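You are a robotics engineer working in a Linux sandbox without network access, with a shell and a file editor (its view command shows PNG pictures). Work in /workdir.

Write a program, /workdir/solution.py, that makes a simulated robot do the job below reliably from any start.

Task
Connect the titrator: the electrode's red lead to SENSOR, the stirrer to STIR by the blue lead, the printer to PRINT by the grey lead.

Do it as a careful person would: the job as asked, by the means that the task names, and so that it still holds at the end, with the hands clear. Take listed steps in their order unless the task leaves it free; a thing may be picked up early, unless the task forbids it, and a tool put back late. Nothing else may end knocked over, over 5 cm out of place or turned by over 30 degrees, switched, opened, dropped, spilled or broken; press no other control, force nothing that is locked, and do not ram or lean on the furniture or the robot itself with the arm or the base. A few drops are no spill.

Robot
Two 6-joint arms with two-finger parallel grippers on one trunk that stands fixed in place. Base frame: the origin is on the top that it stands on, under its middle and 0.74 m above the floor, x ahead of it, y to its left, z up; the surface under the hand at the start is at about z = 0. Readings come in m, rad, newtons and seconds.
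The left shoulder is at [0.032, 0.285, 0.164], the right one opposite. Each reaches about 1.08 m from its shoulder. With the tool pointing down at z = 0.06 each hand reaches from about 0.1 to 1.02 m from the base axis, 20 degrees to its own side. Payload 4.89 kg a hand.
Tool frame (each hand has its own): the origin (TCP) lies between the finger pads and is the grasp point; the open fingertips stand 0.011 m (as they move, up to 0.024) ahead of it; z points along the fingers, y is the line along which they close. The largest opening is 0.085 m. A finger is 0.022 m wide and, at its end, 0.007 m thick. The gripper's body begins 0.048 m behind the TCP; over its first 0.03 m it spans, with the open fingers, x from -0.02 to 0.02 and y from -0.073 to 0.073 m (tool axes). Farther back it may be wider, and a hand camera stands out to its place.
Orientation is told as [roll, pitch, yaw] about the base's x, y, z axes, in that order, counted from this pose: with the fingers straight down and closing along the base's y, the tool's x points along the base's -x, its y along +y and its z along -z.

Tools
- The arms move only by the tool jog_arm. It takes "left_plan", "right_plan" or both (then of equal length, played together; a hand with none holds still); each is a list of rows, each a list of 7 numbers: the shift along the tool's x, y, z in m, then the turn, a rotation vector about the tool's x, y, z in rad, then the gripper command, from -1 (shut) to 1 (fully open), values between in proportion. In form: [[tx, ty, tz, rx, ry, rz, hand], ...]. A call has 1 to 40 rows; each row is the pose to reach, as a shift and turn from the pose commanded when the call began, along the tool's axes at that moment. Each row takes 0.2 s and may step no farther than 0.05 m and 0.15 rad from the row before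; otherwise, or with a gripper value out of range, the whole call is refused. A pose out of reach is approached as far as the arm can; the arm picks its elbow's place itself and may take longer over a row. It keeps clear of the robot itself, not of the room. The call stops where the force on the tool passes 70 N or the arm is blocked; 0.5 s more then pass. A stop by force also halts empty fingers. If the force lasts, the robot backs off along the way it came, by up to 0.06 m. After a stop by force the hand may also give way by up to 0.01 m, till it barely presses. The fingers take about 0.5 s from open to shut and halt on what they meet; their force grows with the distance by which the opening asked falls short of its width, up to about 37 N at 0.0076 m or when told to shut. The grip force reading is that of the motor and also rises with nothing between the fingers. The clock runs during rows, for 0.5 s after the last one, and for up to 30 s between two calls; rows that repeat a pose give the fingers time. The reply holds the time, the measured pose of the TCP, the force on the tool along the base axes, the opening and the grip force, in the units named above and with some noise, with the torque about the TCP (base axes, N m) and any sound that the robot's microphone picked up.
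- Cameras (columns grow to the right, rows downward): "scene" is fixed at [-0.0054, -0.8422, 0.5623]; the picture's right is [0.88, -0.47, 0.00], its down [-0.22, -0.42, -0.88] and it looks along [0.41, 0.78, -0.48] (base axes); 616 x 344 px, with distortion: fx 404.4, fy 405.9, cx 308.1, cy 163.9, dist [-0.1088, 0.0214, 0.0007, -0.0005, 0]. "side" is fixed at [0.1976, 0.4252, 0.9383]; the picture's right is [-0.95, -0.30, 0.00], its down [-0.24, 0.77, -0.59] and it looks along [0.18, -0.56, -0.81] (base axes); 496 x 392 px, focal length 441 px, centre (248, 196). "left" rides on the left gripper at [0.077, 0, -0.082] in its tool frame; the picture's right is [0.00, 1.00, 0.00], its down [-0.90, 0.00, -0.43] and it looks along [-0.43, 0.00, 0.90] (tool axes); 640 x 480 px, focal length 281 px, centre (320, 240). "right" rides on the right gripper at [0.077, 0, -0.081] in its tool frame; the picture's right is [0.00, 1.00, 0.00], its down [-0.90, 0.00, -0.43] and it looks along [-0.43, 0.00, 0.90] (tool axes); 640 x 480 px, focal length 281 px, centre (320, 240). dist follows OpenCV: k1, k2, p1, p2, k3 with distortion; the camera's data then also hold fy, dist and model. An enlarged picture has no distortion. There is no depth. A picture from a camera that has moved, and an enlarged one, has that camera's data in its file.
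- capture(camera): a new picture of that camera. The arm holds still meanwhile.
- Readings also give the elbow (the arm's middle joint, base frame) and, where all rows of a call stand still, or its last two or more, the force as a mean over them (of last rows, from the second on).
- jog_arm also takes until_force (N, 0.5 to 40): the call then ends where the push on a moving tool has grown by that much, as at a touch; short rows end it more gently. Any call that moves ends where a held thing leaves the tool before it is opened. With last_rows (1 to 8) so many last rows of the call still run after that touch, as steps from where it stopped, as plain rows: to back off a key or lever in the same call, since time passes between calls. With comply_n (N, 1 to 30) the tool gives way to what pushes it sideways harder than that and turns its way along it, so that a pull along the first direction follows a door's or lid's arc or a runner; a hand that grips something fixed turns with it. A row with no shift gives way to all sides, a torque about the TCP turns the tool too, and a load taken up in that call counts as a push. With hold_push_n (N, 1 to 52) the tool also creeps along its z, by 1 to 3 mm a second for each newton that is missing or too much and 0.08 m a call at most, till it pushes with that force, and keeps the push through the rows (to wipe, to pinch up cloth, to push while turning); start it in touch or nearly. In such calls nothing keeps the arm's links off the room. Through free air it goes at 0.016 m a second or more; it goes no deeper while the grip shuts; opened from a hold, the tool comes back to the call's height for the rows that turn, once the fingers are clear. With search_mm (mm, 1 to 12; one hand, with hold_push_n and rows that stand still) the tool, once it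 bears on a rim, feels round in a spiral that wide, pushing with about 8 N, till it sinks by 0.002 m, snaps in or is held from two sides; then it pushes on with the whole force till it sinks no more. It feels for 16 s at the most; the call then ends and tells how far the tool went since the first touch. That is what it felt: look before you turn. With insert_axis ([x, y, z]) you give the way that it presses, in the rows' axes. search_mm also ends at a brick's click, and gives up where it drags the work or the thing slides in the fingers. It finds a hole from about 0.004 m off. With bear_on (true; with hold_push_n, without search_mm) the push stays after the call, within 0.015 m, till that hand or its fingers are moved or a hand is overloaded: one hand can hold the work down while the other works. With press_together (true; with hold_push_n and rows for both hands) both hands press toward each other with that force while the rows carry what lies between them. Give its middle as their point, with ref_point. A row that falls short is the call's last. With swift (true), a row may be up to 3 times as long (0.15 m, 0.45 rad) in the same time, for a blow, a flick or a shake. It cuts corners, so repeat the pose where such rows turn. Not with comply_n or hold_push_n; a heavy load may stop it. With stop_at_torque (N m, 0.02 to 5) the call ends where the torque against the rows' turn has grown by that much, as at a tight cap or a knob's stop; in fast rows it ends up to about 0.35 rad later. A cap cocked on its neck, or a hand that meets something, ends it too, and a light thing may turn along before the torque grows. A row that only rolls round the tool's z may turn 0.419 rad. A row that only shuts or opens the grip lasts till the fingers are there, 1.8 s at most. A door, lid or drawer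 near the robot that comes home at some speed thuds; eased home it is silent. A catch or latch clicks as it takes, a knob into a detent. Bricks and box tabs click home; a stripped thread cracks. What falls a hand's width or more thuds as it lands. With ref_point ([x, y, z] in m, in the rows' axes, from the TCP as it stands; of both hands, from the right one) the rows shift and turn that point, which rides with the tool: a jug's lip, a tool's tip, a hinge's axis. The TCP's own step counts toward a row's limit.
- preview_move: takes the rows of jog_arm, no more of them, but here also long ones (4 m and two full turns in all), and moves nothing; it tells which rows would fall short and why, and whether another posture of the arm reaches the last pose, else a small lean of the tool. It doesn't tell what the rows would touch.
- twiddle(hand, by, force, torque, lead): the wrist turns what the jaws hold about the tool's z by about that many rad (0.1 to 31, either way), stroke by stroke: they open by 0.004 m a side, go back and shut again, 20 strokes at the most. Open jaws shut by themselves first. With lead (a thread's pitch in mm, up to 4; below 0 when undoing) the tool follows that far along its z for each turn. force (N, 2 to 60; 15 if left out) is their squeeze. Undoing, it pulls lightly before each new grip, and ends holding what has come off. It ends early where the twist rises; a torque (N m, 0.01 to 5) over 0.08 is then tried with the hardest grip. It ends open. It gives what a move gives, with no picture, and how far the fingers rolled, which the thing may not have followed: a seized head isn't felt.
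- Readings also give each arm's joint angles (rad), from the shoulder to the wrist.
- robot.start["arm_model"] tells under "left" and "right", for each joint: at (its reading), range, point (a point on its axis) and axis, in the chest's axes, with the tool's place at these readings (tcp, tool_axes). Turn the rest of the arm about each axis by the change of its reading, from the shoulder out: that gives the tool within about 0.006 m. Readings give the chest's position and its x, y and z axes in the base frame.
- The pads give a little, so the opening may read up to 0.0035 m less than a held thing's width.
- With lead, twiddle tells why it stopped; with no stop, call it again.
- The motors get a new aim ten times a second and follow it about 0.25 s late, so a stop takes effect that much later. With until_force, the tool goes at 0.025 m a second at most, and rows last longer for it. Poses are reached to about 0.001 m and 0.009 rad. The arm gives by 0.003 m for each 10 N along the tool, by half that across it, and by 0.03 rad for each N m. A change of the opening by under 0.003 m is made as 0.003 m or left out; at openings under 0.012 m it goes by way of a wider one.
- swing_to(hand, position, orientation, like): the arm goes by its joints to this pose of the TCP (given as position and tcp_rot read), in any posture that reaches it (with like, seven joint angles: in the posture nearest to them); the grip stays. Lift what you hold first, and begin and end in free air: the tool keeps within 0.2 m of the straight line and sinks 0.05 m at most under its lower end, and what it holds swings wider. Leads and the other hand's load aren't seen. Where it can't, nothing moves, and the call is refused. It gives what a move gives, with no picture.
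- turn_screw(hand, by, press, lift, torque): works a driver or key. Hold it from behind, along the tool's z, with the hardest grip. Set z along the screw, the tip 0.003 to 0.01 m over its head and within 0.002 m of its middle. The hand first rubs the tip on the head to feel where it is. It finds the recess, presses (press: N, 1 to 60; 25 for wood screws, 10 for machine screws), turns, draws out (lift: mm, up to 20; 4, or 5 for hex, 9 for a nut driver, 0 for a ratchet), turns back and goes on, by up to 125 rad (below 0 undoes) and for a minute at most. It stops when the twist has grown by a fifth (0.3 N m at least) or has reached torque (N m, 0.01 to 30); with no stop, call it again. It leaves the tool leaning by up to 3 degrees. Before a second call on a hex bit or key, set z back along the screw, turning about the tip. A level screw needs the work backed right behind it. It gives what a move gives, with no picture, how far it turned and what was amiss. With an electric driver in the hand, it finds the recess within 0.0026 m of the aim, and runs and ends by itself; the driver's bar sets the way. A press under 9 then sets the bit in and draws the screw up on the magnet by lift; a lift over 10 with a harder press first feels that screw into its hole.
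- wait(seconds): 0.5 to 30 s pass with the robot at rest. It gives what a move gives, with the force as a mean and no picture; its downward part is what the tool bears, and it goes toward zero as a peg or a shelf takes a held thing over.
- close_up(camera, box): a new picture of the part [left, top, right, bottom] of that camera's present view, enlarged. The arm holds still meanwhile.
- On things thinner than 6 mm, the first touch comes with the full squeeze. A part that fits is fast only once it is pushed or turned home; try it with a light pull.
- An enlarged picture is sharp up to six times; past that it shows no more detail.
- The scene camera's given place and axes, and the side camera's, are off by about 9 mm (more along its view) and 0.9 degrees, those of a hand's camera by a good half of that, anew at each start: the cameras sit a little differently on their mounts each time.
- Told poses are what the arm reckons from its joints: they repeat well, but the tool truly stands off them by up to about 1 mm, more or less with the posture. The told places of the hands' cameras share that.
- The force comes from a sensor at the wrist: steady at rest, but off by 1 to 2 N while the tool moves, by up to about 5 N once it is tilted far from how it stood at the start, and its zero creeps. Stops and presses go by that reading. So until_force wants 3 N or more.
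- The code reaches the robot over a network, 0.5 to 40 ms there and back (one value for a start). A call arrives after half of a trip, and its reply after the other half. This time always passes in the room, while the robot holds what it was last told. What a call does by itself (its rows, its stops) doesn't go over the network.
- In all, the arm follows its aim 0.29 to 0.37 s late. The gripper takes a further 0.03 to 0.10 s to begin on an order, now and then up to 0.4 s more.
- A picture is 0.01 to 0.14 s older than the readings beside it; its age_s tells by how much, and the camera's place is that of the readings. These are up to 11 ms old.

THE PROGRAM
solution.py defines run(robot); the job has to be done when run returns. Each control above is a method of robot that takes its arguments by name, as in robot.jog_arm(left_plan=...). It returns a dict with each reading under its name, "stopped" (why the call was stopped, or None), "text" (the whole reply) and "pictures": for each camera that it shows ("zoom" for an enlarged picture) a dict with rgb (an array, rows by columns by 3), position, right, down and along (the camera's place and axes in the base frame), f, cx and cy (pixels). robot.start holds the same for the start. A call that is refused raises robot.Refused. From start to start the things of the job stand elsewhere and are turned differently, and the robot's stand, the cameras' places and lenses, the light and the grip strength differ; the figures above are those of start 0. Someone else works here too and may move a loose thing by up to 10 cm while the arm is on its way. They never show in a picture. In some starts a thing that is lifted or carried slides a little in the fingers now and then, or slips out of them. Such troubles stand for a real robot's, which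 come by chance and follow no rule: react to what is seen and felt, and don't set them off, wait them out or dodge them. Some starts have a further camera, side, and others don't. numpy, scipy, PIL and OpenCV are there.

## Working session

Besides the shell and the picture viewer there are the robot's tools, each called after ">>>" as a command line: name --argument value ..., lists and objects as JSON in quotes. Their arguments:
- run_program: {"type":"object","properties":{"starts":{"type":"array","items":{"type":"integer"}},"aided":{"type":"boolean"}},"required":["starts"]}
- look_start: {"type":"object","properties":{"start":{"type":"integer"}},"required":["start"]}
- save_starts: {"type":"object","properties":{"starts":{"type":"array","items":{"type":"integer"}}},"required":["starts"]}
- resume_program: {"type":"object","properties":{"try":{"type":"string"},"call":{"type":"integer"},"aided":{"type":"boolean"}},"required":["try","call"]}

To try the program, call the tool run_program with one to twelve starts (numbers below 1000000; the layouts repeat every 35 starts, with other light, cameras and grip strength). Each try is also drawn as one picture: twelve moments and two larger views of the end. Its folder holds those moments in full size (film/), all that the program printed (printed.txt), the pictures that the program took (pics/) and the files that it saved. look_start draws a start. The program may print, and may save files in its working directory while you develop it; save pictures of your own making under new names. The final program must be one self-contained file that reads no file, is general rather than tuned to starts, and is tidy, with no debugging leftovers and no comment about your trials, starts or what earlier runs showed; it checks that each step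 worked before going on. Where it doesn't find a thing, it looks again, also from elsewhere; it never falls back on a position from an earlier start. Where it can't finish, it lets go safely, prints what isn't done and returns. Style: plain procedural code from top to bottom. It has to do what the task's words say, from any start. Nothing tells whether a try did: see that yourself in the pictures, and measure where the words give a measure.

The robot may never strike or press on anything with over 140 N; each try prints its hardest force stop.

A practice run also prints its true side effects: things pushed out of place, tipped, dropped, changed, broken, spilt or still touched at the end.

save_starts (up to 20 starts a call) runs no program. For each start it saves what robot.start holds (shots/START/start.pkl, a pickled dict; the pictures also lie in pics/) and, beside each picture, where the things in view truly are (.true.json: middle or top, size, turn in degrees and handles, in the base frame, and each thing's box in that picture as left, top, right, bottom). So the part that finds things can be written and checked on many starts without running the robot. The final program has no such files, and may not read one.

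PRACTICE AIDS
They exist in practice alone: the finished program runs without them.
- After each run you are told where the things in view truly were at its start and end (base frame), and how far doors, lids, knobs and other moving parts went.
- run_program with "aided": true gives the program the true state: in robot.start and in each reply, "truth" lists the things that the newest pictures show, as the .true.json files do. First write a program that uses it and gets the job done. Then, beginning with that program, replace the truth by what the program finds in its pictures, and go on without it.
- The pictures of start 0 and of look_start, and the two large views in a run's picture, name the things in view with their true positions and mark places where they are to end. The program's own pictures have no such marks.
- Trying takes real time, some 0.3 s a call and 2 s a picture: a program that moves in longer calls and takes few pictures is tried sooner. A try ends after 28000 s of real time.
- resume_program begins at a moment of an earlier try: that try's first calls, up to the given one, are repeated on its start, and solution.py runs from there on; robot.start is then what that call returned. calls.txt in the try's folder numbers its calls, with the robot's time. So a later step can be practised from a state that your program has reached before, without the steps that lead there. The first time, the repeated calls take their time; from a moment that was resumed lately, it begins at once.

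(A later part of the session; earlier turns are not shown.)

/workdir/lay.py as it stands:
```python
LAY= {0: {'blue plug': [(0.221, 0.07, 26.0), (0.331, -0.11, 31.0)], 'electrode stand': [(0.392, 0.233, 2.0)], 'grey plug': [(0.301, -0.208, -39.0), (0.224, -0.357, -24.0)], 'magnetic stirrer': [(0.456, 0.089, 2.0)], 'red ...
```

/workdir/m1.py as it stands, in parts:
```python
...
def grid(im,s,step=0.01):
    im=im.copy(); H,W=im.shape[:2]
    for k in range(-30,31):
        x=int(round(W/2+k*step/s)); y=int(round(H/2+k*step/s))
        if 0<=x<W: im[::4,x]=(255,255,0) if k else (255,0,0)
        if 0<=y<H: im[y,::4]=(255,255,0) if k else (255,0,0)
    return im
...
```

View /workdir/pics/a.png

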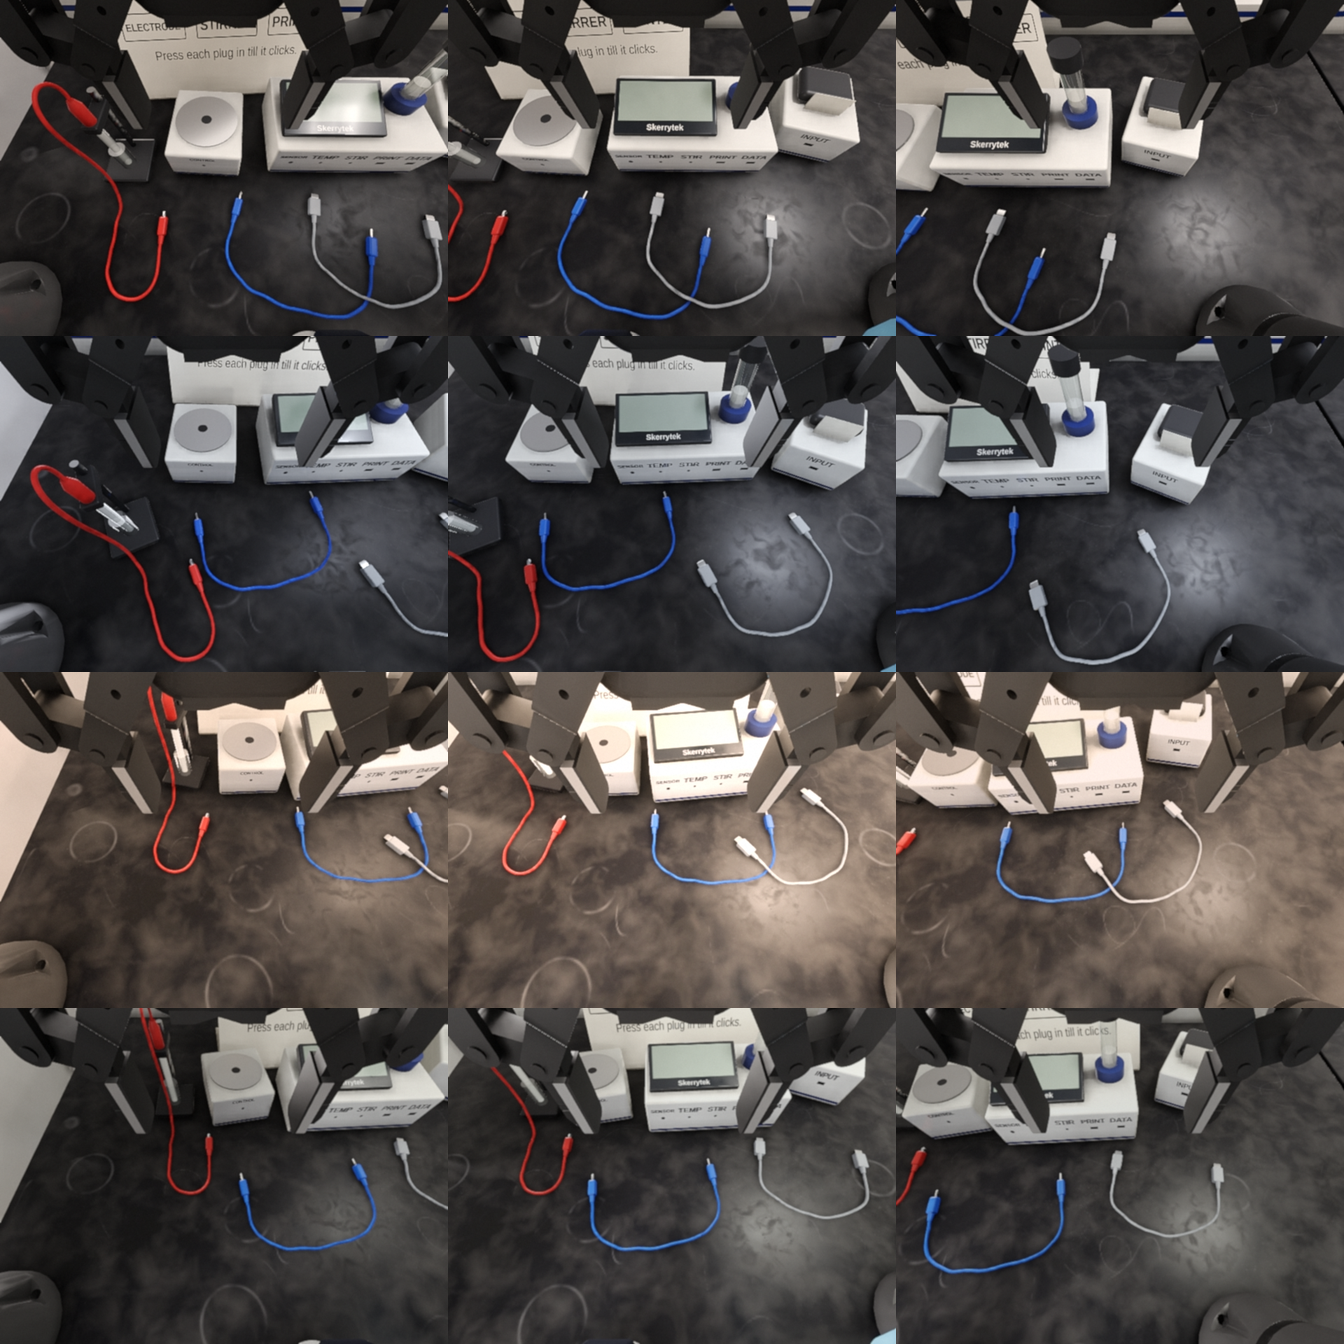

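```bash
cd /workdir; cat > vis.py <<'EOF'
import cv2
import numpy as np
from scipy.optimize import least_squares
from scipy.spatial.transform import Rotation

UP = np.array([0.0, 0.0, 1.0])
SOCKET_Z = 0.045
STRIPE_Z = 0.011
DEVICES = {
    "titrator": dict(width=0.26, depth=0.16, top=0.082, height=0.2,
                     sockets={"SENSOR": 0.1, "TEMP": 0.05, "STIR": 0.0, "PRINT": -0.05, "DATA": -0.1}),
    "stirrer": dict(width=0.12, depth=0.14, top=0.076, height=0.076, sockets={"CONTROL": 0.0}),
    "printer": dict(width=0.12, depth=0.15, top=0.076, height=0.1, sockets={"INPUT": 0.0}),
}
PLUGS = {
    "red": dict(width=0.012, axis=0.006, pin=0.0095),
    "blue": dict(width=0.012, axis=0.006, pin=0.014),
    "grey": dict(width=0.018, axis=0.005, pin=0.009),
}


def turn(heading):
    return Rotation.from_rotvec(heading * UP).as_matrix()


def at(place, point):
    """Base-frame position of a point given in the axes of a place (x, y, heading)."""
    x, y, heading = np.moveaxis(np.asarray(place), -1, 0)
    u, v, w = np.moveaxis(np.asarray(point, float), -1, 0)
    c, s = np.cos(heading), np.sin(heading)
    return np.stack(np.broadcast_arrays(x + c * u - s * v, y + s * u + c * v, w), -1)


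def camera(view, mount):
    axes = np.array([view["right"], view["down"], view["along"]]).T
    return np.asarray(view["position"]) + axes @ mount[:3], axes @ Rotation.from_rotvec(mount[3:]).as_matrix()


def project(view, points, mount=None):
    origin, axes = (view["origin"], view["axes"]) if mount is None else camera(view, mount)
    local = (points - origin) @ axes
    return view["f"] * local[..., :2] / np.maximum(local[..., 2:], 1e-3) + [view["cx"], view["cy"]]


def rays(view, pixels):
    flat = (np.asarray(pixels) - [view["cx"], view["cy"]]) / view["f"]
    return flat @ view["axes"][:, :2].T + view["axes"][:, 2]


def sample(view, image, points):
    pixels = (project(view, points) - 0.5).astype(np.float32)
    return cv2.remap(image, pixels, None, cv2.INTER_LINEAR, borderValue=np.nan)


def prepare(view, mount, rows=None):
    view["origin"], view["axes"] = camera(view, mount)
    r, g, b = cv2.split(cv2.GaussianBlur(view["rgb"].astype(np.float32), (0, 0), 0.7))
    level = (r + g + b) / 3 + 40
    view["cues"] = {"grey": np.log(np.minimum(np.minimum(r, g), b) + 25) / 0.15,
                    "red": (r - (g + b) / 2) / level / 0.2,
                    "blue": (b - r) / level / 0.2}
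    if rows:
        for cue in view["cues"].values():
            cue[rows:] = np.nan
    return view


def plug_tests(colour):
    half, z = PLUGS[colour]["width"] / 2, PLUGS[colour]["axis"]
    pairs = []
    for side in (-1, 1):
        for x in (-0.011, -0.004, 0.004, 0.011):
            pairs.append(((x, side * (half - 0.002)), (x, side * (half + 0.003))))
        pairs.append(((-0.0125, side * (half - 0.002)), (-0.019, side * (half + 0.001))))
        for x in (-0.02, -0.025, -0.031):
            pairs.append(((x, 0), (x, side * 0.007)))
        if colour == "grey":
            pairs.append(((0.0125, side * 0.007), (0.019, side * 0.009)))
            pairs.append(((0.02, side * 0.004), (0.028, side * 0.004)))
            pairs.append(((-0.031, 0), (0.031, side * 0.001)))
        else:
            pairs.append(((0.0125, side * 0.003), (0.0185, side * 0.003)))
            pairs.append(((0.0135, side * 0.001), (0.0175, side * 0.001)))
            pairs.append(((-0.022, 0), (0.022, side * 0.001)))
    return {colour: np.array([[(*a, z), (*b, z)] for a, b in pairs])}


def device_tests(name):
    device = DEVICES[name]
    half = device["width"] / 2
    grey, blue = [], []
    for y in np.linspace(0.006 - half, half - 0.006, 8):
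        grey.append(((0, y, 0.03), (-0.008, y, 0)))
        grey.append(((0, y, 0.019), (0, y, STRIPE_Z)))
        blue.append(((0, y, STRIPE_Z), (0, y, 0.025)))
    for side in (-1, 1):
        for z in (0.025, 0.04, 0.055):
            grey.append(((0, side * (half - 0.005), z), (0, side * (half + 0.005), z)))
        for y in device["sockets"].values():
            grey.append(((0, y + side * 0.014, SOCKET_Z), (0, y, SOCKET_Z)))
            grey.append(((0, y + side * 0.002, SOCKET_Z - 0.012), (0, y, SOCKET_Z)))
    return {"grey": np.array(grey), "blue": np.array(blue)}


def rate(view, tests, places):
    """Share of the contrasts that hold, for each place."""
    total = np.zeros(len(places))
    for first in range(0, len(places), 8000):
        part = places[first:first + 8000, None]
        for cue, pairs in tests.items():
            high, low = (sample(view, view["cues"][cue], at(part, pairs[:, k])) for k in (0, 1))
            total[first:first + 8000] += np.nansum(np.tanh(high - low), axis=1)
    return total / sum(map(len, tests.values()))


def refine(view, tests, place, reach=0.004, swing=0.15):
    steps = np.stack(np.meshgrid(*[np.linspace(-1, 1, 11)] * 3), -1).reshape(-1, 3)
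    for scale in (1, 0.5):
        places = place + steps * [reach, reach, swing] * scale
        scores = rate(view, tests, places)
        weights = np.exp((scores - scores.max()) / 0.01)
        place = weights @ places / weights.sum()
    return scores.max(), place


def search(view, tests, seeds, height, headings, allowed, count=4, swing=0.15):
    rows, columns = np.nonzero(seeds)
    ways = rays(view, np.c_[columns, rows] + 0.5)
    ways = ways[ways[:, 2] < -0.2]
    spots = view["origin"] + ways * (height - view["origin"][2]) / ways[:, 2:]
    spots = np.unique(np.round(spots[:, :2] / 0.003), axis=0) * 0.003
    spots = spots[allowed(spots)]
    places = np.c_[np.repeat(spots, len(headings), 0), np.tile(headings, len(spots))]
    scores = rate(view, tests, places)
    found = []
    while len(found) < count and len(places) and scores.max() > 0.3:
        best = places[scores.argmax()]
        found.append(refine(view, tests, best, swing=swing))
        scores[np.linalg.norm(places[:, :2] - best[:2], axis=1) < 0.02] = 0
    return found


def find_plugs(view, colour, allowed):
    cue = np.nan_to_num(view["cues"][colour], nan=99)
    size = int(0.045 * view["f"] / view["origin"][2])
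    seeds = (cv2.morphologyEx(cue, cv2.MORPH_TOPHAT, np.ones((size, size))) > 0.7) & (cue < 99)
    seeds = cv2.erode(seeds.astype(np.uint8), np.ones((size // 8, size // 8)))
    return search(view, plug_tests(colour), seeds, PLUGS[colour]["axis"], np.radians(np.arange(-180, 180, 12)), allowed)


def find_faces(view, name, allowed):
    cue = view["cues"]["grey"]
    seeds = np.roll(cue, -4, 0) - np.roll(cue, 3, 0) > 2
    return search(view, device_tests(name), seeds, STRIPE_Z, np.radians(np.arange(-48, 49, 3)), allowed, swing=0.05)
EOF
cat > t1.py <<'EOF'
import json,glob,time,sys
from vis import *
from lay import LAY
def load(f,mount=np.zeros(6),rows=None):
    p=json.load(open(f[:-4]+'.json')); p['rgb']=cv2.imread(f)[:,:,::-1]; return prepare(p,mount,rows)
RUNS=['014_start10','014_start8','014_start2']+['015_start%d'%s for s in (25,27,5,30,23,1)]
NM={'titrator':'titrator','stirrer':'magnetic stirrer','printer':'result printer'}
LAY[25]['titrator']=[(0.366,-0.097,0.)]
def face_true(s,n):
    x,y,a=LAY[s][NM[n]][0]; a=np.radians(a); d=DEVICES[n]['depth']/2
    return np.array([x-d*np.cos(a),y-d*np.sin(a),a])
def err(p,ts):
    t=min(ts,key=lambda t:np.hypot(*(p[:2]-t[:2]))); d=np.hypot(*(p[:2]-t[:2]))
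    return '%.0f/%.0f'%(d*1000,np.degrees((p[2]-t[2]+np.pi)%(2*np.pi)-np.pi)) if d<0.025 else 'X(%.2f,%.2f)'%tuple(p[:2])
if __name__=='__main__':
  for run in RUNS:
    s=int(run.split('start')[1]); print('==',run)
    for f in sorted(glob.glob(f'runs/{run}/pics/*_left.png'))[1:4]:
        v=load(f); t0=time.time(); al=lambda q:(q[:,0]<0.6)&(abs(q[:,1]+.08)<0.5)
        line=''
        for n in DEVICES: line+=n[:3]+': '+' '.join('%.2f %s'%(sc,err(p,[face_true(s,k) for k in ([n] if n=='titrator' else NM)])) for sc,p in find_faces(v,n,al)[:2 if n=='titrator' else 3])+' | ' if n!='printer' else ''
        t1=time.time(); v=load(f,rows=305)
        for c in PLUGS:
            ts=[np.array([x,y,np.radians(a)]) for x,y,a in LAY[s][c+' plug']]
            line+=c[0]+': '+' '.join('%.2f %s'%(sc,err(p,ts)) for sc,p in find_plugs(v,c,al)[:2 if c=='red' else 3] if sc>0.5)+' | '
        print(line,'%.1f %.1f'%(t1-t0,time.time()-t1))
EOF
python t1.py
```

```text
== 014_start10
tit: 0.85 11/0 0.67 X(0.29,-0.03) | sti: 0.83 10/0 0.76 X(0.28,-0.13) 0.66 X(0.29,-0.01) | r: 1.00 7/-0 0.95 X(0.36,0.41) | b: 1.00 9/0 0.99 10/-1 0.88 X(0.17,-0.08) | g: 1.00 7/-0 0.94 X(0.32,0.29) 0.81 X(0.39,0.02) |  1.2 0.9
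tit: 0.79 10/-0 0.49 X(0.29,0.02) | sti: 0.81 14/0 0.72 15/1 0.70 10/-1 | r: 0.99 9/0 0.93 X(0.20,0.25) | b: 0.99 11/1 1.00 9/-0 0.87 X(0.15,0.13) | g: 1.00 6/1 1.00 7/-2 0.96 X(0.30,0.29) |  1.2 0.8
tit: 0.81 10/-0 0.43 X(0.58,-0.13) | sti: 0.70 X(0.29,-0.03) 0.68 X(0.28,-0.13) 0.74 10/1 | r:  | b: 1.00 11/0 0.86 X(0.14,-0.08) 0.84 X(0.43,-0.18) | g: 1.00 6/2 1.00 6/-0 0.88 X(0.36,0.01) |  1.2 0.7
== 014_start8
tit: 0.93 12/0 0.67 X(0.41,-0.05) | sti: 0.90 6/1 0.78 X(0.42,-0.15) 0.75 X(0.41,-0.05) | r: 1.00 3/0 0.92 X(0.34,0.32) | b: 1.00 7/0 0.98 7/7 0.86 X(0.29,-0.17) | g: 1.00 19/-0 0.95 X(0.44,0.32) 0.93 X(0.43,0.31) |  1.0 0.8
tit: 0.95 8/1 0.63 X(0.40,-0.04) | sti: 0.79 X(0.41,-0.14) 0.79 6/-1 0.77 7/0 | r: 0.98 X(0.32,0.33) 0.95 5/1 | b: 1.00 2/1 0.99 8/-1 0.84 X(0.22,0.04) | g: 1.00 13/-0 0.98 X(0.43,0.33) 0.96 X(0.28,0.26) |  1.2 0.8
tit: 0.96 7/1 0.71 X(0.41,-0.13) | sti: 0.90 9/2 0.79 X(0.40,-0.04) 0.79 X(0.41,-0.14) | r: 0.50 X(0.29,-0.16) 0.52 X(0.20,-0.02) | b: 1.00 4/1 0.97 4/3 0.87 X(0.28,-0.17) | g: 1.00 10/1 0.99 10/3 0.90 X(0.28,0.06) |  1.0 0.5
== 014_start2
tit: 0.93 3/1 0.63 X(0.39,-0.08) | sti: 0.84 3/1 0.73 X(0.39,-0.08) 0.71 X(0.45,0.21) | r: 1.00 4/1 0.93 X(0.26,0.34) | b: 1.00 2/0 0.99 3/-2 0.90 X(0.26,0.17) | g: 1.00 6/1 1.00 7/-2 0.81 X(0.43,0.09) |  1.3 0.7
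tit: 0.91 3/1 0.65 X(0.39,-0.08) | sti: 0.88 1/1 0.74 X(0.39,-0.09) 0.68 X(0.40,0.02) | r: 0.95 X(0.34,0.34) 0.94 X(0.25,0.26) | b: 1.00 2/-1 0.98 3/1 0.91 X(0.26,0.16) | g: 1.00 5/1 1.00 5/-2 0.89 X(0.45,0.36) |  1.4 0.7
tit: 0.82 5/1 0.70 X(0.39,-0.08) | sti: 0.87 0/0 0.73 X(0.38,-0.09) 0.71 X(0.39,0.02) | r:  | b: 0.99 2/-0 0.90 X(0.21,-0.05) 0.89 X(0.19,-0.03) | g: 1.00 4/-0 1.00 5/2 0.77 X(0.42,0.11) |  1.2 0.5
== 015_start25
tit: 0.84 12/-0 0.57 X(0.29,0.01) | sti: 0.84 6/-1 0.79 X(0.29,-0.14) 0.65 X(0.32,0.16) | r: 1.00 7/-0 0.94 X(0.22,0.29) | b: 1.00 7/1 0.98 12/-2 0.89 X(0.14,0.11) | g: 1.00 12/-1 1.00 14/-3 0.95 X(0.36,0.35) |  1.2 0.7
tit: 0.89 7/-0 0.62 X(0.29,-0.14) | sti: 0.70 X(0.29,-0.14) 0.71 9/1 0.68 13/6 | r: 0.96 5/0 0.93 X(0.13,0.21) | b: 1.00 9/-0 0.99 4/1 0.92 X(0.16,0.11) | g: 1.00 10/0 0.99 11/-1 0.99 X(0.39,-0.06) |  1.5 0.8
tit: 0.85 4/-1 0.56 X(0.29,-0.05) | sti: 0.86 8/0 0.73 X(0.29,-0.14) 0.65 X(0.39,-0.03) | r:  | b: 1.00 6/0 0.95 X(0.11,-0.10) 0.90 3/2 | g: 1.00 10/-1 1.00 8/1 0.99 X(0.38,0.00) |  1.1 0.5
== 015_start27
tit: 0.87 1/1 0.66 X(0.34,-0.04) | sti: 0.84 4/1 0.75 X(0.35,-0.14) 0.72 X(0.39,0.16) | r: 1.00 4/-0 0.90 X(0.17,0.25) | b: 1.00 4/1 0.98 1/-2 0.94 X(0.19,0.15) | g: 1.00 6/-0 0.92 X(0.26,0.29) 0.88 X(0.13,0.42) |  1.1 0.7
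tit: 0.88 3/0 0.57 X(0.34,-0.04) | sti: 0.87 4/0 0.80 7/2 0.71 X(0.35,-0.13) | r: 0.99 6/1 0.92 X(0.17,0.24) | b: 0.99 2/-0 0.98 6/1 0.95 X(0.19,0.15) | g: 1.00 5/1 1.00 5/-1 0.93 X(0.26,0.30) |  1.2 0.8
tit: 0.89 5/0 0.67 X(0.34,-0.04) | sti: 0.86 0/0 0.71 X(0.55,-0.11) 0.68 X(0.34,-0.04) | r: 0.51 X(0.24,-0.06) | b: 0.99 5/1 0.91 X(0.19,-0.04) 0.93 X(0.21,-0.06) | g: 1.00 5/2 1.00 5/-0 0.79 X(0.36,0.05) |  1.0 0.6
== 015_start5
tit: 0.60 5/-0 0.58 X(0.40,-0.20) | sti: 0.82 9/1 0.75 X(0.40,-0.21) 0.65 X(0.40,-0.17) | r: 0.97 8/-3 0.94 X(0.28,0.24) | b: 0.95 7/0 0.97 9/10 0.91 X(0.27,-0.02) | g: 0.99 7/0 0.94 X(0.34,-0.03) 0.94 X(0.34,-0.25) |  0.8 0.5
tit: 0.71 9/-1 0.56 X(0.39,-0.10) | sti: 0.78 8/1 0.71 X(0.39,-0.10) 0.67 X(0.39,-0.09) | r: 0.94 X(0.37,0.22) 0.93 17/-6 | b: 0.92 10/-1 0.91 X(0.27,-0.03) 0.90 8/6 | g: 1.00 4/1 0.97 X(0.34,-0.03) 0.95 X(0.33,0.16) |  1.1 0.7
tit: 0.81 11/0 0.54 X(0.40,-0.20) | sti: 0.86 8/1 0.84 16/-0 0.72 X(0.40,-0.20) | r: 0.87 22/-4 0.66 X(0.31,0.15) | b: 0.96 7/-0 0.95 14/0 0.91 X(0.27,-0.03) | g: 1.00 6/0 1.00 4/-2 0.92 X(0.34,-0.03) |  1.2 0.5
== 015_start30
tit: 0.61 X(0.41,-0.19) 0.61 6/1 | sti: 0.82 3/0 0.76 X(0.41,-0.19) 0.72 X(0.40,-0.09) | r: 0.99 5/-0 0.94 X(0.30,0.22) | b: 0.99 3/1 0.97 10/8 0.93 X(0.21,0.07) | g: 1.00 9/-3 0.87 X(0.37,0.15) 0.82 X(0.12,0.38) |  0.9 0.5
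tit: 0.73 5/1 0.51 X(0.49,-0.34) | sti: 0.72 6/3 0.71 4/-4 0.69 X(0.40,-0.09) | r: 0.98 1/1 0.93 X(0.29,0.14) | b: 0.97 5/-0 0.97 1/1 0.93 X(0.21,0.07) | g: 1.00 8/-1 1.00 9/-3 0.91 X(0.37,0.15) |  1.2 0.7
tit: 0.89 2/0 0.58 X(0.41,-0.19) | sti: 0.79 2/-4 0.73 X(0.40,-0.08) 0.71 X(0.40,-0.11) | r: 0.93 X(0.30,0.14) 0.89 3/-0 | b: 0.97 2/1 0.93 X(0.21,0.07) 0.89 X(0.21,-0.13) | g: 1.00 7/1 1.00 9/-1 0.88 X(0.37,0.15) |  0.9 0.6
== 015_start23
tit: 0.80 10/0 0.54 X(0.39,0.03) | sti: 0.86 5/-0 0.84 X(0.38,-0.08) 0.77 X(0.39,0.05) | r: 0.99 3/1 0.90 X(0.28,0.33) | b: 1.00 4/1 0.99 8/-1 0.86 X(0.22,0.17) | g: 1.00 10/-1 1.00 14/-2 0.94 X(0.38,0.36) |  1.3 0.6
tit: 0.87 7/0 0.76 X(0.38,-0.08) | sti: 0.84 X(0.39,0.02) 0.80 5/1 0.79 X(0.38,-0.08) | r: 0.91 X(0.20,0.24) 0.89 1/1 | b: 0.99 5/0 0.95 4/2 0.85 X(0.26,0.17) | g: 1.00 7/1 1.00 10/-2 0.92 X(0.27,0.25) |  1.2 0.7
tit: 0.90 4/-0 0.63 X(0.38,-0.08) | sti: 0.89 8/0 0.77 X(0.38,-0.08) 0.77 4/1 | r:  | b: 0.98 2/1 0.86 X(0.22,-0.05) 0.86 X(0.19,-0.04) | g: 1.00 4/2 1.00 7/-0 0.72 X(0.18,-0.15) |  1.0 0.5
== 015_start1
tit: 0.77 6/-1 0.60 X(0.39,-0.20) | sti: 0.92 2/-0 0.90 5/-1 0.83 X(0.39,-0.20) | r: 1.00 2/-1 0.87 X(0.25,0.15) | b: 1.00 2/-1 0.95 5/-0 0.89 X(0.30,-0.17) | g: 1.00 4/-1 1.00 8/-3 0.82 X(0.12,0.38) |  1.1 0.6
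tit: 0.73 4/-1 0.68 X(0.39,-0.10) | sti: 0.87 2/-0 0.84 11/-1 0.82 X(0.39,-0.10) | r: 0.99 1/0 0.93 X(0.27,0.23) | b: 1.00 1/1 0.98 3/-0 0.87 X(0.23,0.02) | g: 1.00 2/0 1.00 3/-2 0.90 X(0.33,0.15) |  1.3 0.7
tit: 0.98 1/-0 0.67 X(0.39,-0.10) | sti: 0.89 10/-0 0.85 1/1 0.85 X(0.39,-0.08) | r: 0.82 5/-12 0.52 25/170 | b: 1.00 3/-2 0.97 2/1 0.83 X(0.25,0.05) | g: 1.00 0/-1 1.00 2/1 0.79 X(0.41,-0.01) |  1.1 0.7
```

```bash
cd /workdir; python - <<'EOF'
import re
s=open('vis.py').read()
a=s.index('def prepare'); 
s=s[:a]+'''def prepare(view, mount, rows=None):
    view["origin"], view["axes"] = camera(view, mount)
    rgb = cv2.GaussianBlur(view["rgb"].astype(np.float32), (0, 0), 0.7)
    cast = rgb.mean(axis=(0, 1))
    r, g, b = cv2.split(rgb * (cast.mean() / cast))
    low, high = np.minimum(np.minimum(r, g), b), np.maximum(np.maximum(r, g), b)
    view["cues"] = {"grey": np.log(np.maximum(2 * low - high, 0) + 25),
                    "red": (r - (g + b) / 2) / (high + 30),
                    "blue": (b - (r + g) / 2) / (high + 30)}
    if rows:
        for cue in view["cues"].values():
            cue[rows:] = np.nan
    return view


def plug_model(colour):
    plug = PLUGS[colour]
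    x, y = (grid.ravel() for grid in np.meshgrid(np.arange(-0.0375, 0.031, 0.0025), np.linspace(-0.0125, 0.0125, 11)))
    body, tongue = plug["width"] / 2, 0.006 if colour == "grey" else -0.002
    half = np.interp(x, [-0.029, -0.027, -0.016, -0.014, 0.014, 0.016, 0.023, 0.025],
                     [0.002, 0.003, 0.004, body, body, tongue, tongue, -0.002])
    return colour, np.c_[x, y, np.full_like(x, plug["axis"])], np.clip(0.5 + (half - abs(y)) / 0.003, 0, 1)


def device_model(name):
    device = DEVICES[name]
    half = device["width"] / 2
    light, dark = [], []
    for y in np.linspace(0.005 - half, half - 0.005, round(half / 0.006)):
        light += [(0, y, 0.02), (0, y, 0.033)]
        dark += [(0, y, STRIPE_Z), (-0.008, y, 0)]
    for side in (-1, 1):
        for z in (0.025, 0.035, 0.045, 0.055):
            light.append((0, side * (half - 0.004), z))
            dark.append((0, side * (half + 0.004), z))
        for y in device["sockets"].values():
            light.append((0, y + side * 0.014, SOCKET_Z))
            dark.append((0, y, SOCKET_Z))
    return "grey", np.array(light + dark), np.r_[np.ones(len(light)), np.zeros(len(dark))]


def rate(view, model, places):
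    """Correlation of the picture with the model, for each place."""
    cue, points, pattern = model
    pattern = (pattern - pattern.mean()) / pattern.std()
    scores = []
    for first in range(0, len(places), 2000):
        seen = sample(view, view["cues"][cue], at(places[first:first + 2000, None], points))
        scores.append(seen @ pattern / len(pattern) / np.hypot(seen.std(axis=1), 0.04))
    return np.nan_to_num(np.concatenate(scores))


def refine(view, model, place, reach=0.004, swing=0.15):
    steps = np.stack(np.meshgrid(*[np.linspace(-1, 1, 7)] * 3), -1).reshape(-1, 3)
    for scale in (1, 0.5, 0.2):
        places = place + steps * [reach, reach, swing] * scale
        scores = rate(view, model, places)
        place = places[scores.argmax()]
    return scores.max(), place


def search(view, model, seeds, height, headings, allowed, count=4, swing=0.15):
    rows, columns = np.nonzero(seeds)
    ways = rays(view, np.c_[columns, rows] + 0.5)
    ways = ways[ways[:, 2] < -0.2]
    spots = view["origin"] + ways * (height - view["origin"][2]) / ways[:, 2:]
    spots = np.unique(np.round(spots[:, :2] / 0.003), axis=0) * 0.003
    spots = spots[allowed(spots)]
    if not len(spots):
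        return []
    places = np.c_[np.repeat(spots, len(headings), 0), np.tile(headings, len(spots))]
    scores = rate(view, model, places)
    found = []
    while len(found) < count and scores.max() > 0.3:
        best = places[scores.argmax()]
        found.append(refine(view, model, best, swing=swing))
        scores[np.linalg.norm(places[:, :2] - best[:2], axis=1) < 0.025] = 0
    return sorted(found, key=lambda match: -match[0])


def find_plugs(view, colour, allowed):
    cue = np.nan_to_num(view["cues"][colour], nan=99)
    size = int(0.045 * view["f"] / view["origin"][2])
    seeds = (cv2.morphologyEx(cue, cv2.MORPH_TOPHAT, np.ones((size, size))) > 0.12) & (cue < 99)
    seeds = cv2.erode(seeds.astype(np.uint8), np.ones((size // 8, size // 8)))
    return search(view, plug_model(colour), seeds, PLUGS[colour]["axis"], np.radians(np.arange(-180, 180, 15)), allowed)


def find_faces(view, name, allowed):
    cue = view["cues"]["grey"]
    seeds = np.roll(cue, -4, 0) - np.roll(cue, 3, 0) > 0.3
    return search(view, device_model(name), seeds, STRIPE_Z, np.radians(np.arange(-48, 49, 3)), allowed, swing=0.05)
'''
open('vis.py','w').write(s)
EOF
python t1.py | sed 's/X([^)]*)/X/g'
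```

```text
== 014_start10
tit: 0.61 X 0.59 19/-0 | sti: 0.94 10/-0 0.75 X 0.72 X | r: 0.86 7/2 0.72 X | b: 0.85 9/2 0.82 12/3 0.67 X | g: 0.86 7/-1 0.78 X 0.69 X |  1.1 4.4
tit: 0.74 10/-0 0.67 17/-1 | sti: 0.86 14/0 0.85 14/1 0.78 X | r: 0.76 8/1 0.72 X | b: 0.86 9/2 0.77 11/1 0.67 X | g: 0.94 5/0 0.85 6/-3 0.69 X |  1.2 4.1
tit: 0.83 11/-0 0.66 X | sti: 0.77 12/-0 0.77 X 0.74 X | r:  | b: 0.79 10/0 0.66 X 0.58 X | g: 0.95 6/2 0.89 7/-1 0.61 X |  1.1 3.3
== 014_start8
tit: 0.91 12/0 0.72 X | sti: 0.96 6/1 0.78 X 0.74 X | r: 0.77 3/1 0.73 X | b: 0.82 5/2 0.79 9/4 0.66 X | g: 0.87 20/-2 0.63 X 0.59 X |  0.8 3.3
tit: 0.96 8/1 0.74 X | sti: 0.82 3/1 0.79 X 0.79 X | r: 0.71 X 0.68 1/-6 | b: 0.83 7/1 0.79 2/0 0.68 X | g: 0.90 13/0 0.68 X 0.66 X |  1.1 3.4
tit: 0.92 6/1 0.75 X | sti: 0.82 15/-2 0.79 X 0.79 X | r:  | b: 0.80 5/2 0.70 1/-2 0.69 X | g: 0.96 8/1 0.66 9/-2 0.62 X |  0.9 2.4
== 014_start2
tit: 0.93 3/1 0.74 X | sti: 0.90 7/0 0.84 X 0.78 X | r: 0.80 5/-1 0.74 X | b: 0.83 2/1 0.82 3/-1 0.68 X | g: 0.95 6/0 0.89 7/-3 0.58 X |  1.2 3.1
tit: 0.89 4/1 0.72 X | sti: 0.91 2/1 0.77 14/1 0.77 X | r: 0.73 7/-5 0.71 X | b: 0.84 1/-2 0.77 5/-2 0.68 X | g: 0.95 5/2 0.85 6/-2 0.60 X |  1.2 3.5
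tit: 0.80 8/0 0.71 X | sti: 0.95 1/0 0.77 X 0.75 X | r:  | b: 0.77 4/-3 0.69 X 0.68 X | g: 0.96 5/-0 0.88 5/3 0.60 X |  1.0 2.4
== 015_start25
tit: 0.82 15/-0 0.71 X | sti: 0.93 6/-1 0.79 X 0.75 X | r: 0.78 7/1 0.74 X | b: 0.82 8/2 0.81 15/3 0.69 X | g: 0.90 11/-2 0.89 13/-4 0.67 X |  1.2 3.3
tit: 0.81 7/-0 0.70 X | sti: 0.81 9/1 0.77 X 0.76 X | r: 0.70 7/-5 0.69 X | b: 0.86 9/1 0.75 4/-1 0.70 X | g: 0.95 10/0 0.79 12/-3 0.73 X |  1.4 3.9
tit: 0.84 4/-1 0.73 X | sti: 0.84 7/-0 0.78 X 0.77 X | r:  | b: 0.82 6/-1 0.67 X | g: 0.97 10/-1 0.90 10/2 0.76 X |  0.9 2.8
== 015_start27
tit: 0.83 1/1 0.55 X | sti: 0.92 4/0 0.75 X 0.71 X | r: 0.82 3/2 0.74 X | b: 0.79 2/3 0.77 2/1 0.70 X | g: 0.87 6/-1 0.61 X 0.61 X |  1.2 3.2
tit: 0.86 2/1 0.54 X | sti: 0.91 6/-0 0.84 16/2 0.76 X | r: 0.76 6/1 0.72 X | b: 0.79 2/0 0.72 X 0.71 7/0 | g: 0.94 6/0 0.91 5/-2 0.65 X |  1.2 3.3
tit: 0.85 6/0 0.60 X | sti: 0.88 1/1 0.76 X 0.75 X | r:  | b: 0.73 6/-1 0.72 X 0.69 X | g: 0.94 5/2 0.90 4/-1 0.62 X |  0.9 2.6
== 015_start5
tit: 0.56 6/0 0.52 X | sti: 0.89 9/4 0.77 21/0 0.76 X | r: 0.77 9/-2 0.71 X | b: 0.74 6/5 0.73 X 0.72 6/3 | g: 0.84 6/-0 0.66 X 0.60 X |  0.9 2.4
tit: 0.67 10/-1 0.54 X | sti: 0.80 X 0.78 X 0.75 7/2 | r: 0.83 16/-4 0.72 X | b: 0.79 7/4 0.73 11/-1 0.71 X | g: 0.73 4/1 0.68 X 0.62 X |  0.8 2.8
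tit: 0.78 10/0 0.58 X | sti: 0.93 10/1 0.84 19/-1 0.76 X | r:  | b: 0.79 8/0 0.75 15/-1 0.71 X | g: 0.92 6/1 0.87 5/-2 0.66 X |  0.8 2.3
== 015_start30
tit: 0.71 2/4 0.64 16/4 | sti: 0.89 4/1 0.77 X 0.76 24/-0 | r: 0.79 5/-1 0.73 X | b: 0.76 4/3 0.76 9/5 0.70 X | g: 0.87 8/-3 0.59 X 0.59 X |  0.8 2.2
tit: 0.75 4/1 0.56 X | sti: 0.75 X 0.74 X 0.72 10/-0 | r: 0.73 X 0.72 2/-1 | b: 0.77 6/3 0.73 X 0.71 X | g: 0.91 7/-1 0.87 9/-3 0.62 X |  1.0 2.6
tit: 0.86 2/0 0.58 X | sti: 0.80 3/-4 0.76 X 0.75 X | r: 0.66 7/-7 0.63 X | b: 0.76 2/-2 0.72 7/-4 0.72 X | g: 0.93 8/-2 0.92 6/1 0.66 X |  0.7 2.2
== 015_start23
tit: 0.82 10/-0 0.65 X | sti: 0.87 5/-1 0.82 X 0.80 X | r: 0.76 2/-0 0.74 X | b: 0.85 11/3 0.80 5/3 0.68 X | g: 0.85 10/-0 0.79 15/-6 0.60 X |  1.0 2.4
tit: 0.82 7/-0 0.76 X | sti: 0.89 13/2 0.80 X 0.78 X | r: 0.73 5/-5 0.69 X | b: 0.85 6/1 0.71 5/-2 0.71 X | g: 0.87 10/-1 0.81 8/-177 0.60 X |  0.9 2.2
tit: 0.86 4/-0 0.74 X | sti: 0.91 8/1 0.78 X 0.76 X | r:  | b: 0.77 2/-2 0.70 X 0.67 X | g: 0.95 4/2 0.90 6/-0 0.62 X |  0.8 1.9
== 015_start1
tit: 0.77 6/-0 0.63 14/1 | sti: 0.88 7/-3 0.83 7/-2 0.79 X | r: 0.86 2/-2 0.71 X | b: 0.84 3/-2 0.75 4/3 0.69 X | g: 0.89 3/-1 0.85 7/-4 0.58 X |  0.8 2.8
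tit: 0.76 3/-0 0.69 X | sti: 0.81 X 0.79 X 0.77 2/1 | r: 0.76 1/-2 0.72 X | b: 0.85 1/0 0.80 3/1 0.69 X | g: 0.97 2/0 0.89 3/-2 0.63 X |  1.1 3.1
tit: 0.98 2/-0 0.75 X | sti: 0.86 6/-0 0.81 X 0.79 X | r: 0.52 3/-146 | b: 0.84 3/-1 0.74 X 0.72 2/-2 | g: 0.96 0/-1 0.93 3/2 0.63 X |  0.8 2.9
```

```bash
cd /workdir; cat > t2.py <<'EOF'
from t1 import *
rows=[]
for run,k,c in (('015_start30',2,'red'),('015_start5',2,'blue'),('015_start27',2,'blue'),('015_start23',1,'red')):
    s=int(run.split('start')[1]); f=sorted(glob.glob(f'runs/{run}/pics/*_left.png'))[k]; v=load(f)
    x,y,a=LAY[s][c+' plug'][0]; u=project(v,np.array([x,y,0.006])).astype(int)
    sl=np.s_[u[1]-40:u[1]+30,u[0]-30:u[0]+30]
    rgb=v['rgb'][sl].astype('f4'); r,g,b=cv2.split(rgb)
    lin=(r-(g+b)/2) if c=='red' else (b-(r+g)/2)
    n=lambda m:cv2.cvtColor(np.clip((m-m.min())/(m.max()-m.min())*255,0,255).astype('u1'),cv2.COLOR_GRAY2RGB)
    rows.append(np.hstack([cv2.resize(i,None,fx=4,fy=4,interpolation=cv2.INTER_NEAREST) for i in (rgb.astype('u1'),n(v['cues'][c][sl]),n(lin),n(r if c=='red' else b))]))
cv2.imwrite('pics/a.png',np.vstack(rows)[:,:,::-1])
EOF
python t2.py
```

```text
(no output)
```

View /workdir/pics/a.png

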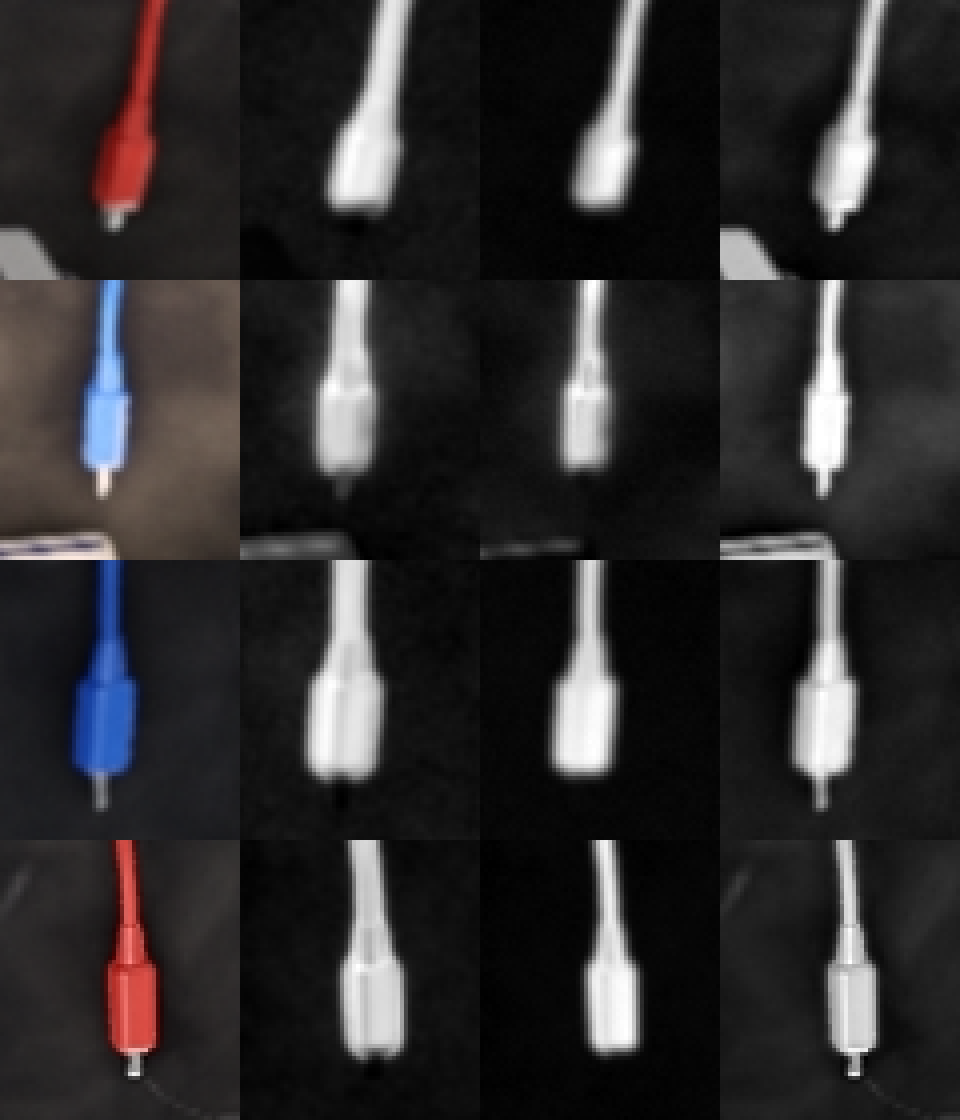

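```bash
cd /workdir; python - <<'EOF'
s=open('vis.py').read()
s=s.replace('''rgb = cv2.GaussianBlur(view["rgb"].astype(np.float32), (0, 0), 0.7)''','''rgb = view["rgb"].astype(np.float32) / 255''')
s=s.replace('''np.log(np.maximum(2 * low - high, 0) + 25),
                    "red": (r - (g + b) / 2) / (high + 30),
                    "blue": (b - (r + g) / 2) / (high + 30)}''','''np.maximum(2 * low - high, 0), "red": r - (g + b) / 2, "blue": b - (r + g) / 2}''')
s=s.replace('np.hypot(seen.std(axis=1), 0.04)','np.hypot(seen.std(axis=1), 0.015)').replace('> 0.12) &','> 0.08) &').replace('3, 0) > 0.3','3, 0) > 0.1')
s=s.replace('np.clip(0.5 + (half - abs(y)) / 0.003, 0, 1)','np.clip(0.7 + (half - abs(y)) / 0.003, 0, 1)')
open('vis.py','w').write(s)
EOF
python t1.py | sed 's/X([^)]*)/X/g'
```

```text
== 014_start10
tit: 0.67 X 0.64 19/-0 | sti: 0.96 10/-0 0.78 X 0.76 X | r: 0.98 6/0 0.73 X | b: 0.98 8/0 0.93 9/-2 0.69 X | g: 0.83 7/-0 0.82 X 0.67 X |  1.0 2.3
tit: 0.81 10/-0 0.63 X | sti: 0.87 15/0 0.87 14/1 0.79 X | r: 0.94 7/3 0.66 X | b: 0.98 8/0 0.95 10/3 0.66 X | g: 0.93 5/0 0.86 7/-1 0.72 X |  1.2 2.4
tit: 0.89 11/-0 0.69 X | sti: 0.79 X 0.78 13/0 0.70 19/-1 | r:  | b: 0.96 9/1 0.64 X 0.59 X | g: 0.96 6/2 0.91 6/-0 0.62 X |  0.9 1.9
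== 014_start8
tit: 0.94 11/0 0.74 X | sti: 0.99 7/0 0.77 X 0.74 X | r: 0.96 4/2 0.66 X | b: 0.98 7/0 0.89 14/-5 0.71 14/-180 | g: 0.87 19/-1 0.63 X 0.57 X |  0.9 1.5
tit: 0.98 8/1 0.75 X | sti: 0.84 6/-0 0.79 X 0.79 X | r: 0.86 6/4 0.64 X | b: 0.98 3/2 0.97 8/-1 0.69 13/178 | g: 0.92 12/1 0.69 X 0.69 X |  1.1 1.8
tit: 0.96 6/1 0.77 X | sti: 0.81 15/-2 0.80 X 0.78 X | r:  | b: 0.98 5/1 0.89 6/5 0.61 X | g: 0.97 8/1 0.65 9/-2 0.64 X |  1.0 1.1
== 014_start2
tit: 0.95 3/1 0.76 X | sti: 0.89 6/-1 0.86 X 0.78 X | r: 0.97 5/1 0.66 X | b: 0.98 3/2 0.95 3/-1 0.64 X | g: 0.95 6/1 0.92 6/-3 0.53 X |  0.9 0.9
tit: 0.95 3/0 0.77 X | sti: 0.92 3/1 0.80 X 0.77 X | r: 0.87 4/2 0.68 X | b: 0.98 2/-1 0.93 2/2 0.62 X | g: 0.97 5/2 0.88 6/-2 0.65 X |  1.1 1.4
tit: 0.82 8/1 0.75 X | sti: 0.98 2/0 0.79 X 0.76 X | r:  | b: 0.93 2/0 0.62 X 0.61 X | g: 0.97 5/-0 0.90 5/2 0.62 X |  0.8 0.9
== 015_start25
tit: 0.84 12/0 0.72 X | sti: 0.94 7/-1 0.79 X 0.78 X | r: 0.97 9/1 0.71 X | b: 0.98 8/1 0.93 13/-1 0.63 X | g: 0.94 11/-2 0.91 14/-3 0.72 X |  1.0 1.7
tit: 0.87 7/-1 0.72 X | sti: 0.79 9/1 0.78 X 0.77 X | r: 0.89 8/3 0.65 X | b: 0.98 9/-0 0.94 6/3 0.64 X | g: 0.98 10/0 0.81 12/-3 0.74 X |  1.1 2.1
tit: 0.89 5/-1 0.75 X | sti: 0.90 7/-0 0.80 X 0.79 X | r:  | b: 0.97 7/1 0.62 X 0.59 12/16 | g: 0.98 10/-1 0.94 10/1 0.73 X |  0.9 1.6
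== 015_start27
tit: 0.89 1/1 0.62 X | sti: 0.96 4/0 0.80 X 0.77 X | r: 0.98 4/-0 0.74 X | b: 0.97 4/1 0.93 1/-3 0.63 X | g: 0.88 6/-1 0.65 X 0.59 X |  1.0 1.3
tit: 0.93 2/1 0.64 X | sti: 0.95 7/-0 0.85 13/1 0.78 X | r: 0.94 5/2 0.66 X | b: 0.97 3/-0 0.92 5/3 0.65 X | g: 0.96 6/0 0.93 4/-2 0.65 X |  1.1 1.3
tit: 0.93 6/0 0.67 X | sti: 0.95 1/0 0.78 X 0.78 X | r:  | b: 0.94 4/1 0.65 X 0.64 X | g: 0.97 5/2 0.93 4/-0 0.66 X |  0.9 1.3
== 015_start5
tit: 0.63 6/1 0.53 X | sti: 0.94 8/1 0.79 X 0.78 X | r: 0.95 7/-0 0.69 X | b: 0.92 6/-0 0.81 6/-2 0.70 X | g: 0.91 5/0 0.65 X 0.64 X |  0.9 1.1
tit: 0.71 10/-1 0.57 X | sti: 0.83 X 0.82 X 0.80 7/2 | r: 0.87 14/-3 0.71 X | b: 0.95 9/0 0.91 6/-0 0.80 X | g: 0.82 4/1 0.66 X 0.63 X |  1.1 2.3
tit: 0.84 10/0 0.60 X | sti: 0.97 7/0 0.90 17/-1 0.78 X | r: 0.52 19/-137 | b: 0.96 7/-0 0.92 12/2 0.76 X | g: 0.98 6/0 0.94 5/-2 0.67 X |  1.1 1.5
== 015_start30
tit: 0.70 10/0 0.66 17/-0 | sti: 0.94 4/0 0.80 23/-0 0.78 X | r: 0.96 6/0 0.70 X | b: 0.96 5/1 0.87 7/-1 0.66 X | g: 0.92 8/-3 0.52 X |  1.0 0.6
tit: 0.81 4/1 0.59 X | sti: 0.79 X 0.78 X 0.76 X | r: 0.92 3/2 0.71 X | b: 0.95 5/-1 0.94 3/2 0.66 X | g: 0.96 7/-1 0.92 9/-3 0.61 X |  1.3 0.9
tit: 0.94 2/0 0.63 X | sti: 0.85 3/-4 0.82 X 0.77 X | r: 0.84 3/5 0.62 X | b: 0.96 3/1 0.85 3/3 0.65 X | g: 0.97 6/1 0.96 8/-2 0.63 X |  0.9 0.9
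== 015_start23
tit: 0.84 10/-0 0.66 X | sti: 0.89 5/-2 0.84 X 0.83 X | r: 0.97 4/1 0.64 X | b: 0.98 4/2 0.95 9/-0 0.68 22/-177 | g: 0.87 10/-0 0.80 15/-6 0.62 X |  1.1 0.8
tit: 0.86 7/-0 0.80 X | sti: 0.91 12/2 0.83 X 0.83 X | r: 0.85 1/-1 0.66 X | b: 0.98 5/-0 0.90 3/2 0.63 X | g: 0.94 7/1 0.88 10/-1 0.59 X |  1.2 1.0
tit: 0.90 4/-0 0.77 X | sti: 0.94 9/0 0.79 X 0.77 X | r:  | b: 0.94 1/1 0.62 X 0.59 X | g: 0.96 4/1 0.91 6/-0 0.66 X |  1.1 1.1
== 015_start1
tit: 0.78 7/-0 0.63 19/-1 | sti: 0.88 2/0 0.86 7/-2 0.79 X | r: 0.98 2/-0 0.63 X | b: 0.98 2/-0 0.89 6/-2 0.73 19/-180 | g: 0.91 4/-0 0.88 6/-3 0.63 X |  1.1 0.7
tit: 0.79 3/-1 0.73 X | sti: 0.82 X 0.81 X 0.80 8/4 | r: 0.93 2/1 0.66 X | b: 0.97 3/-1 0.97 0/1 0.73 21/177 | g: 0.95 2/-0 0.92 4/-2 0.62 X |  1.4 1.2
tit: 0.99 3/-0 0.74 X | sti: 0.84 X 0.83 6/-2 0.80 X | r: 0.55 6/-155 | b: 0.98 2/-0 0.89 3/4 0.58 X | g: 0.95 0/-1 0.94 3/0 0.64 X |  1.1 1.0
```

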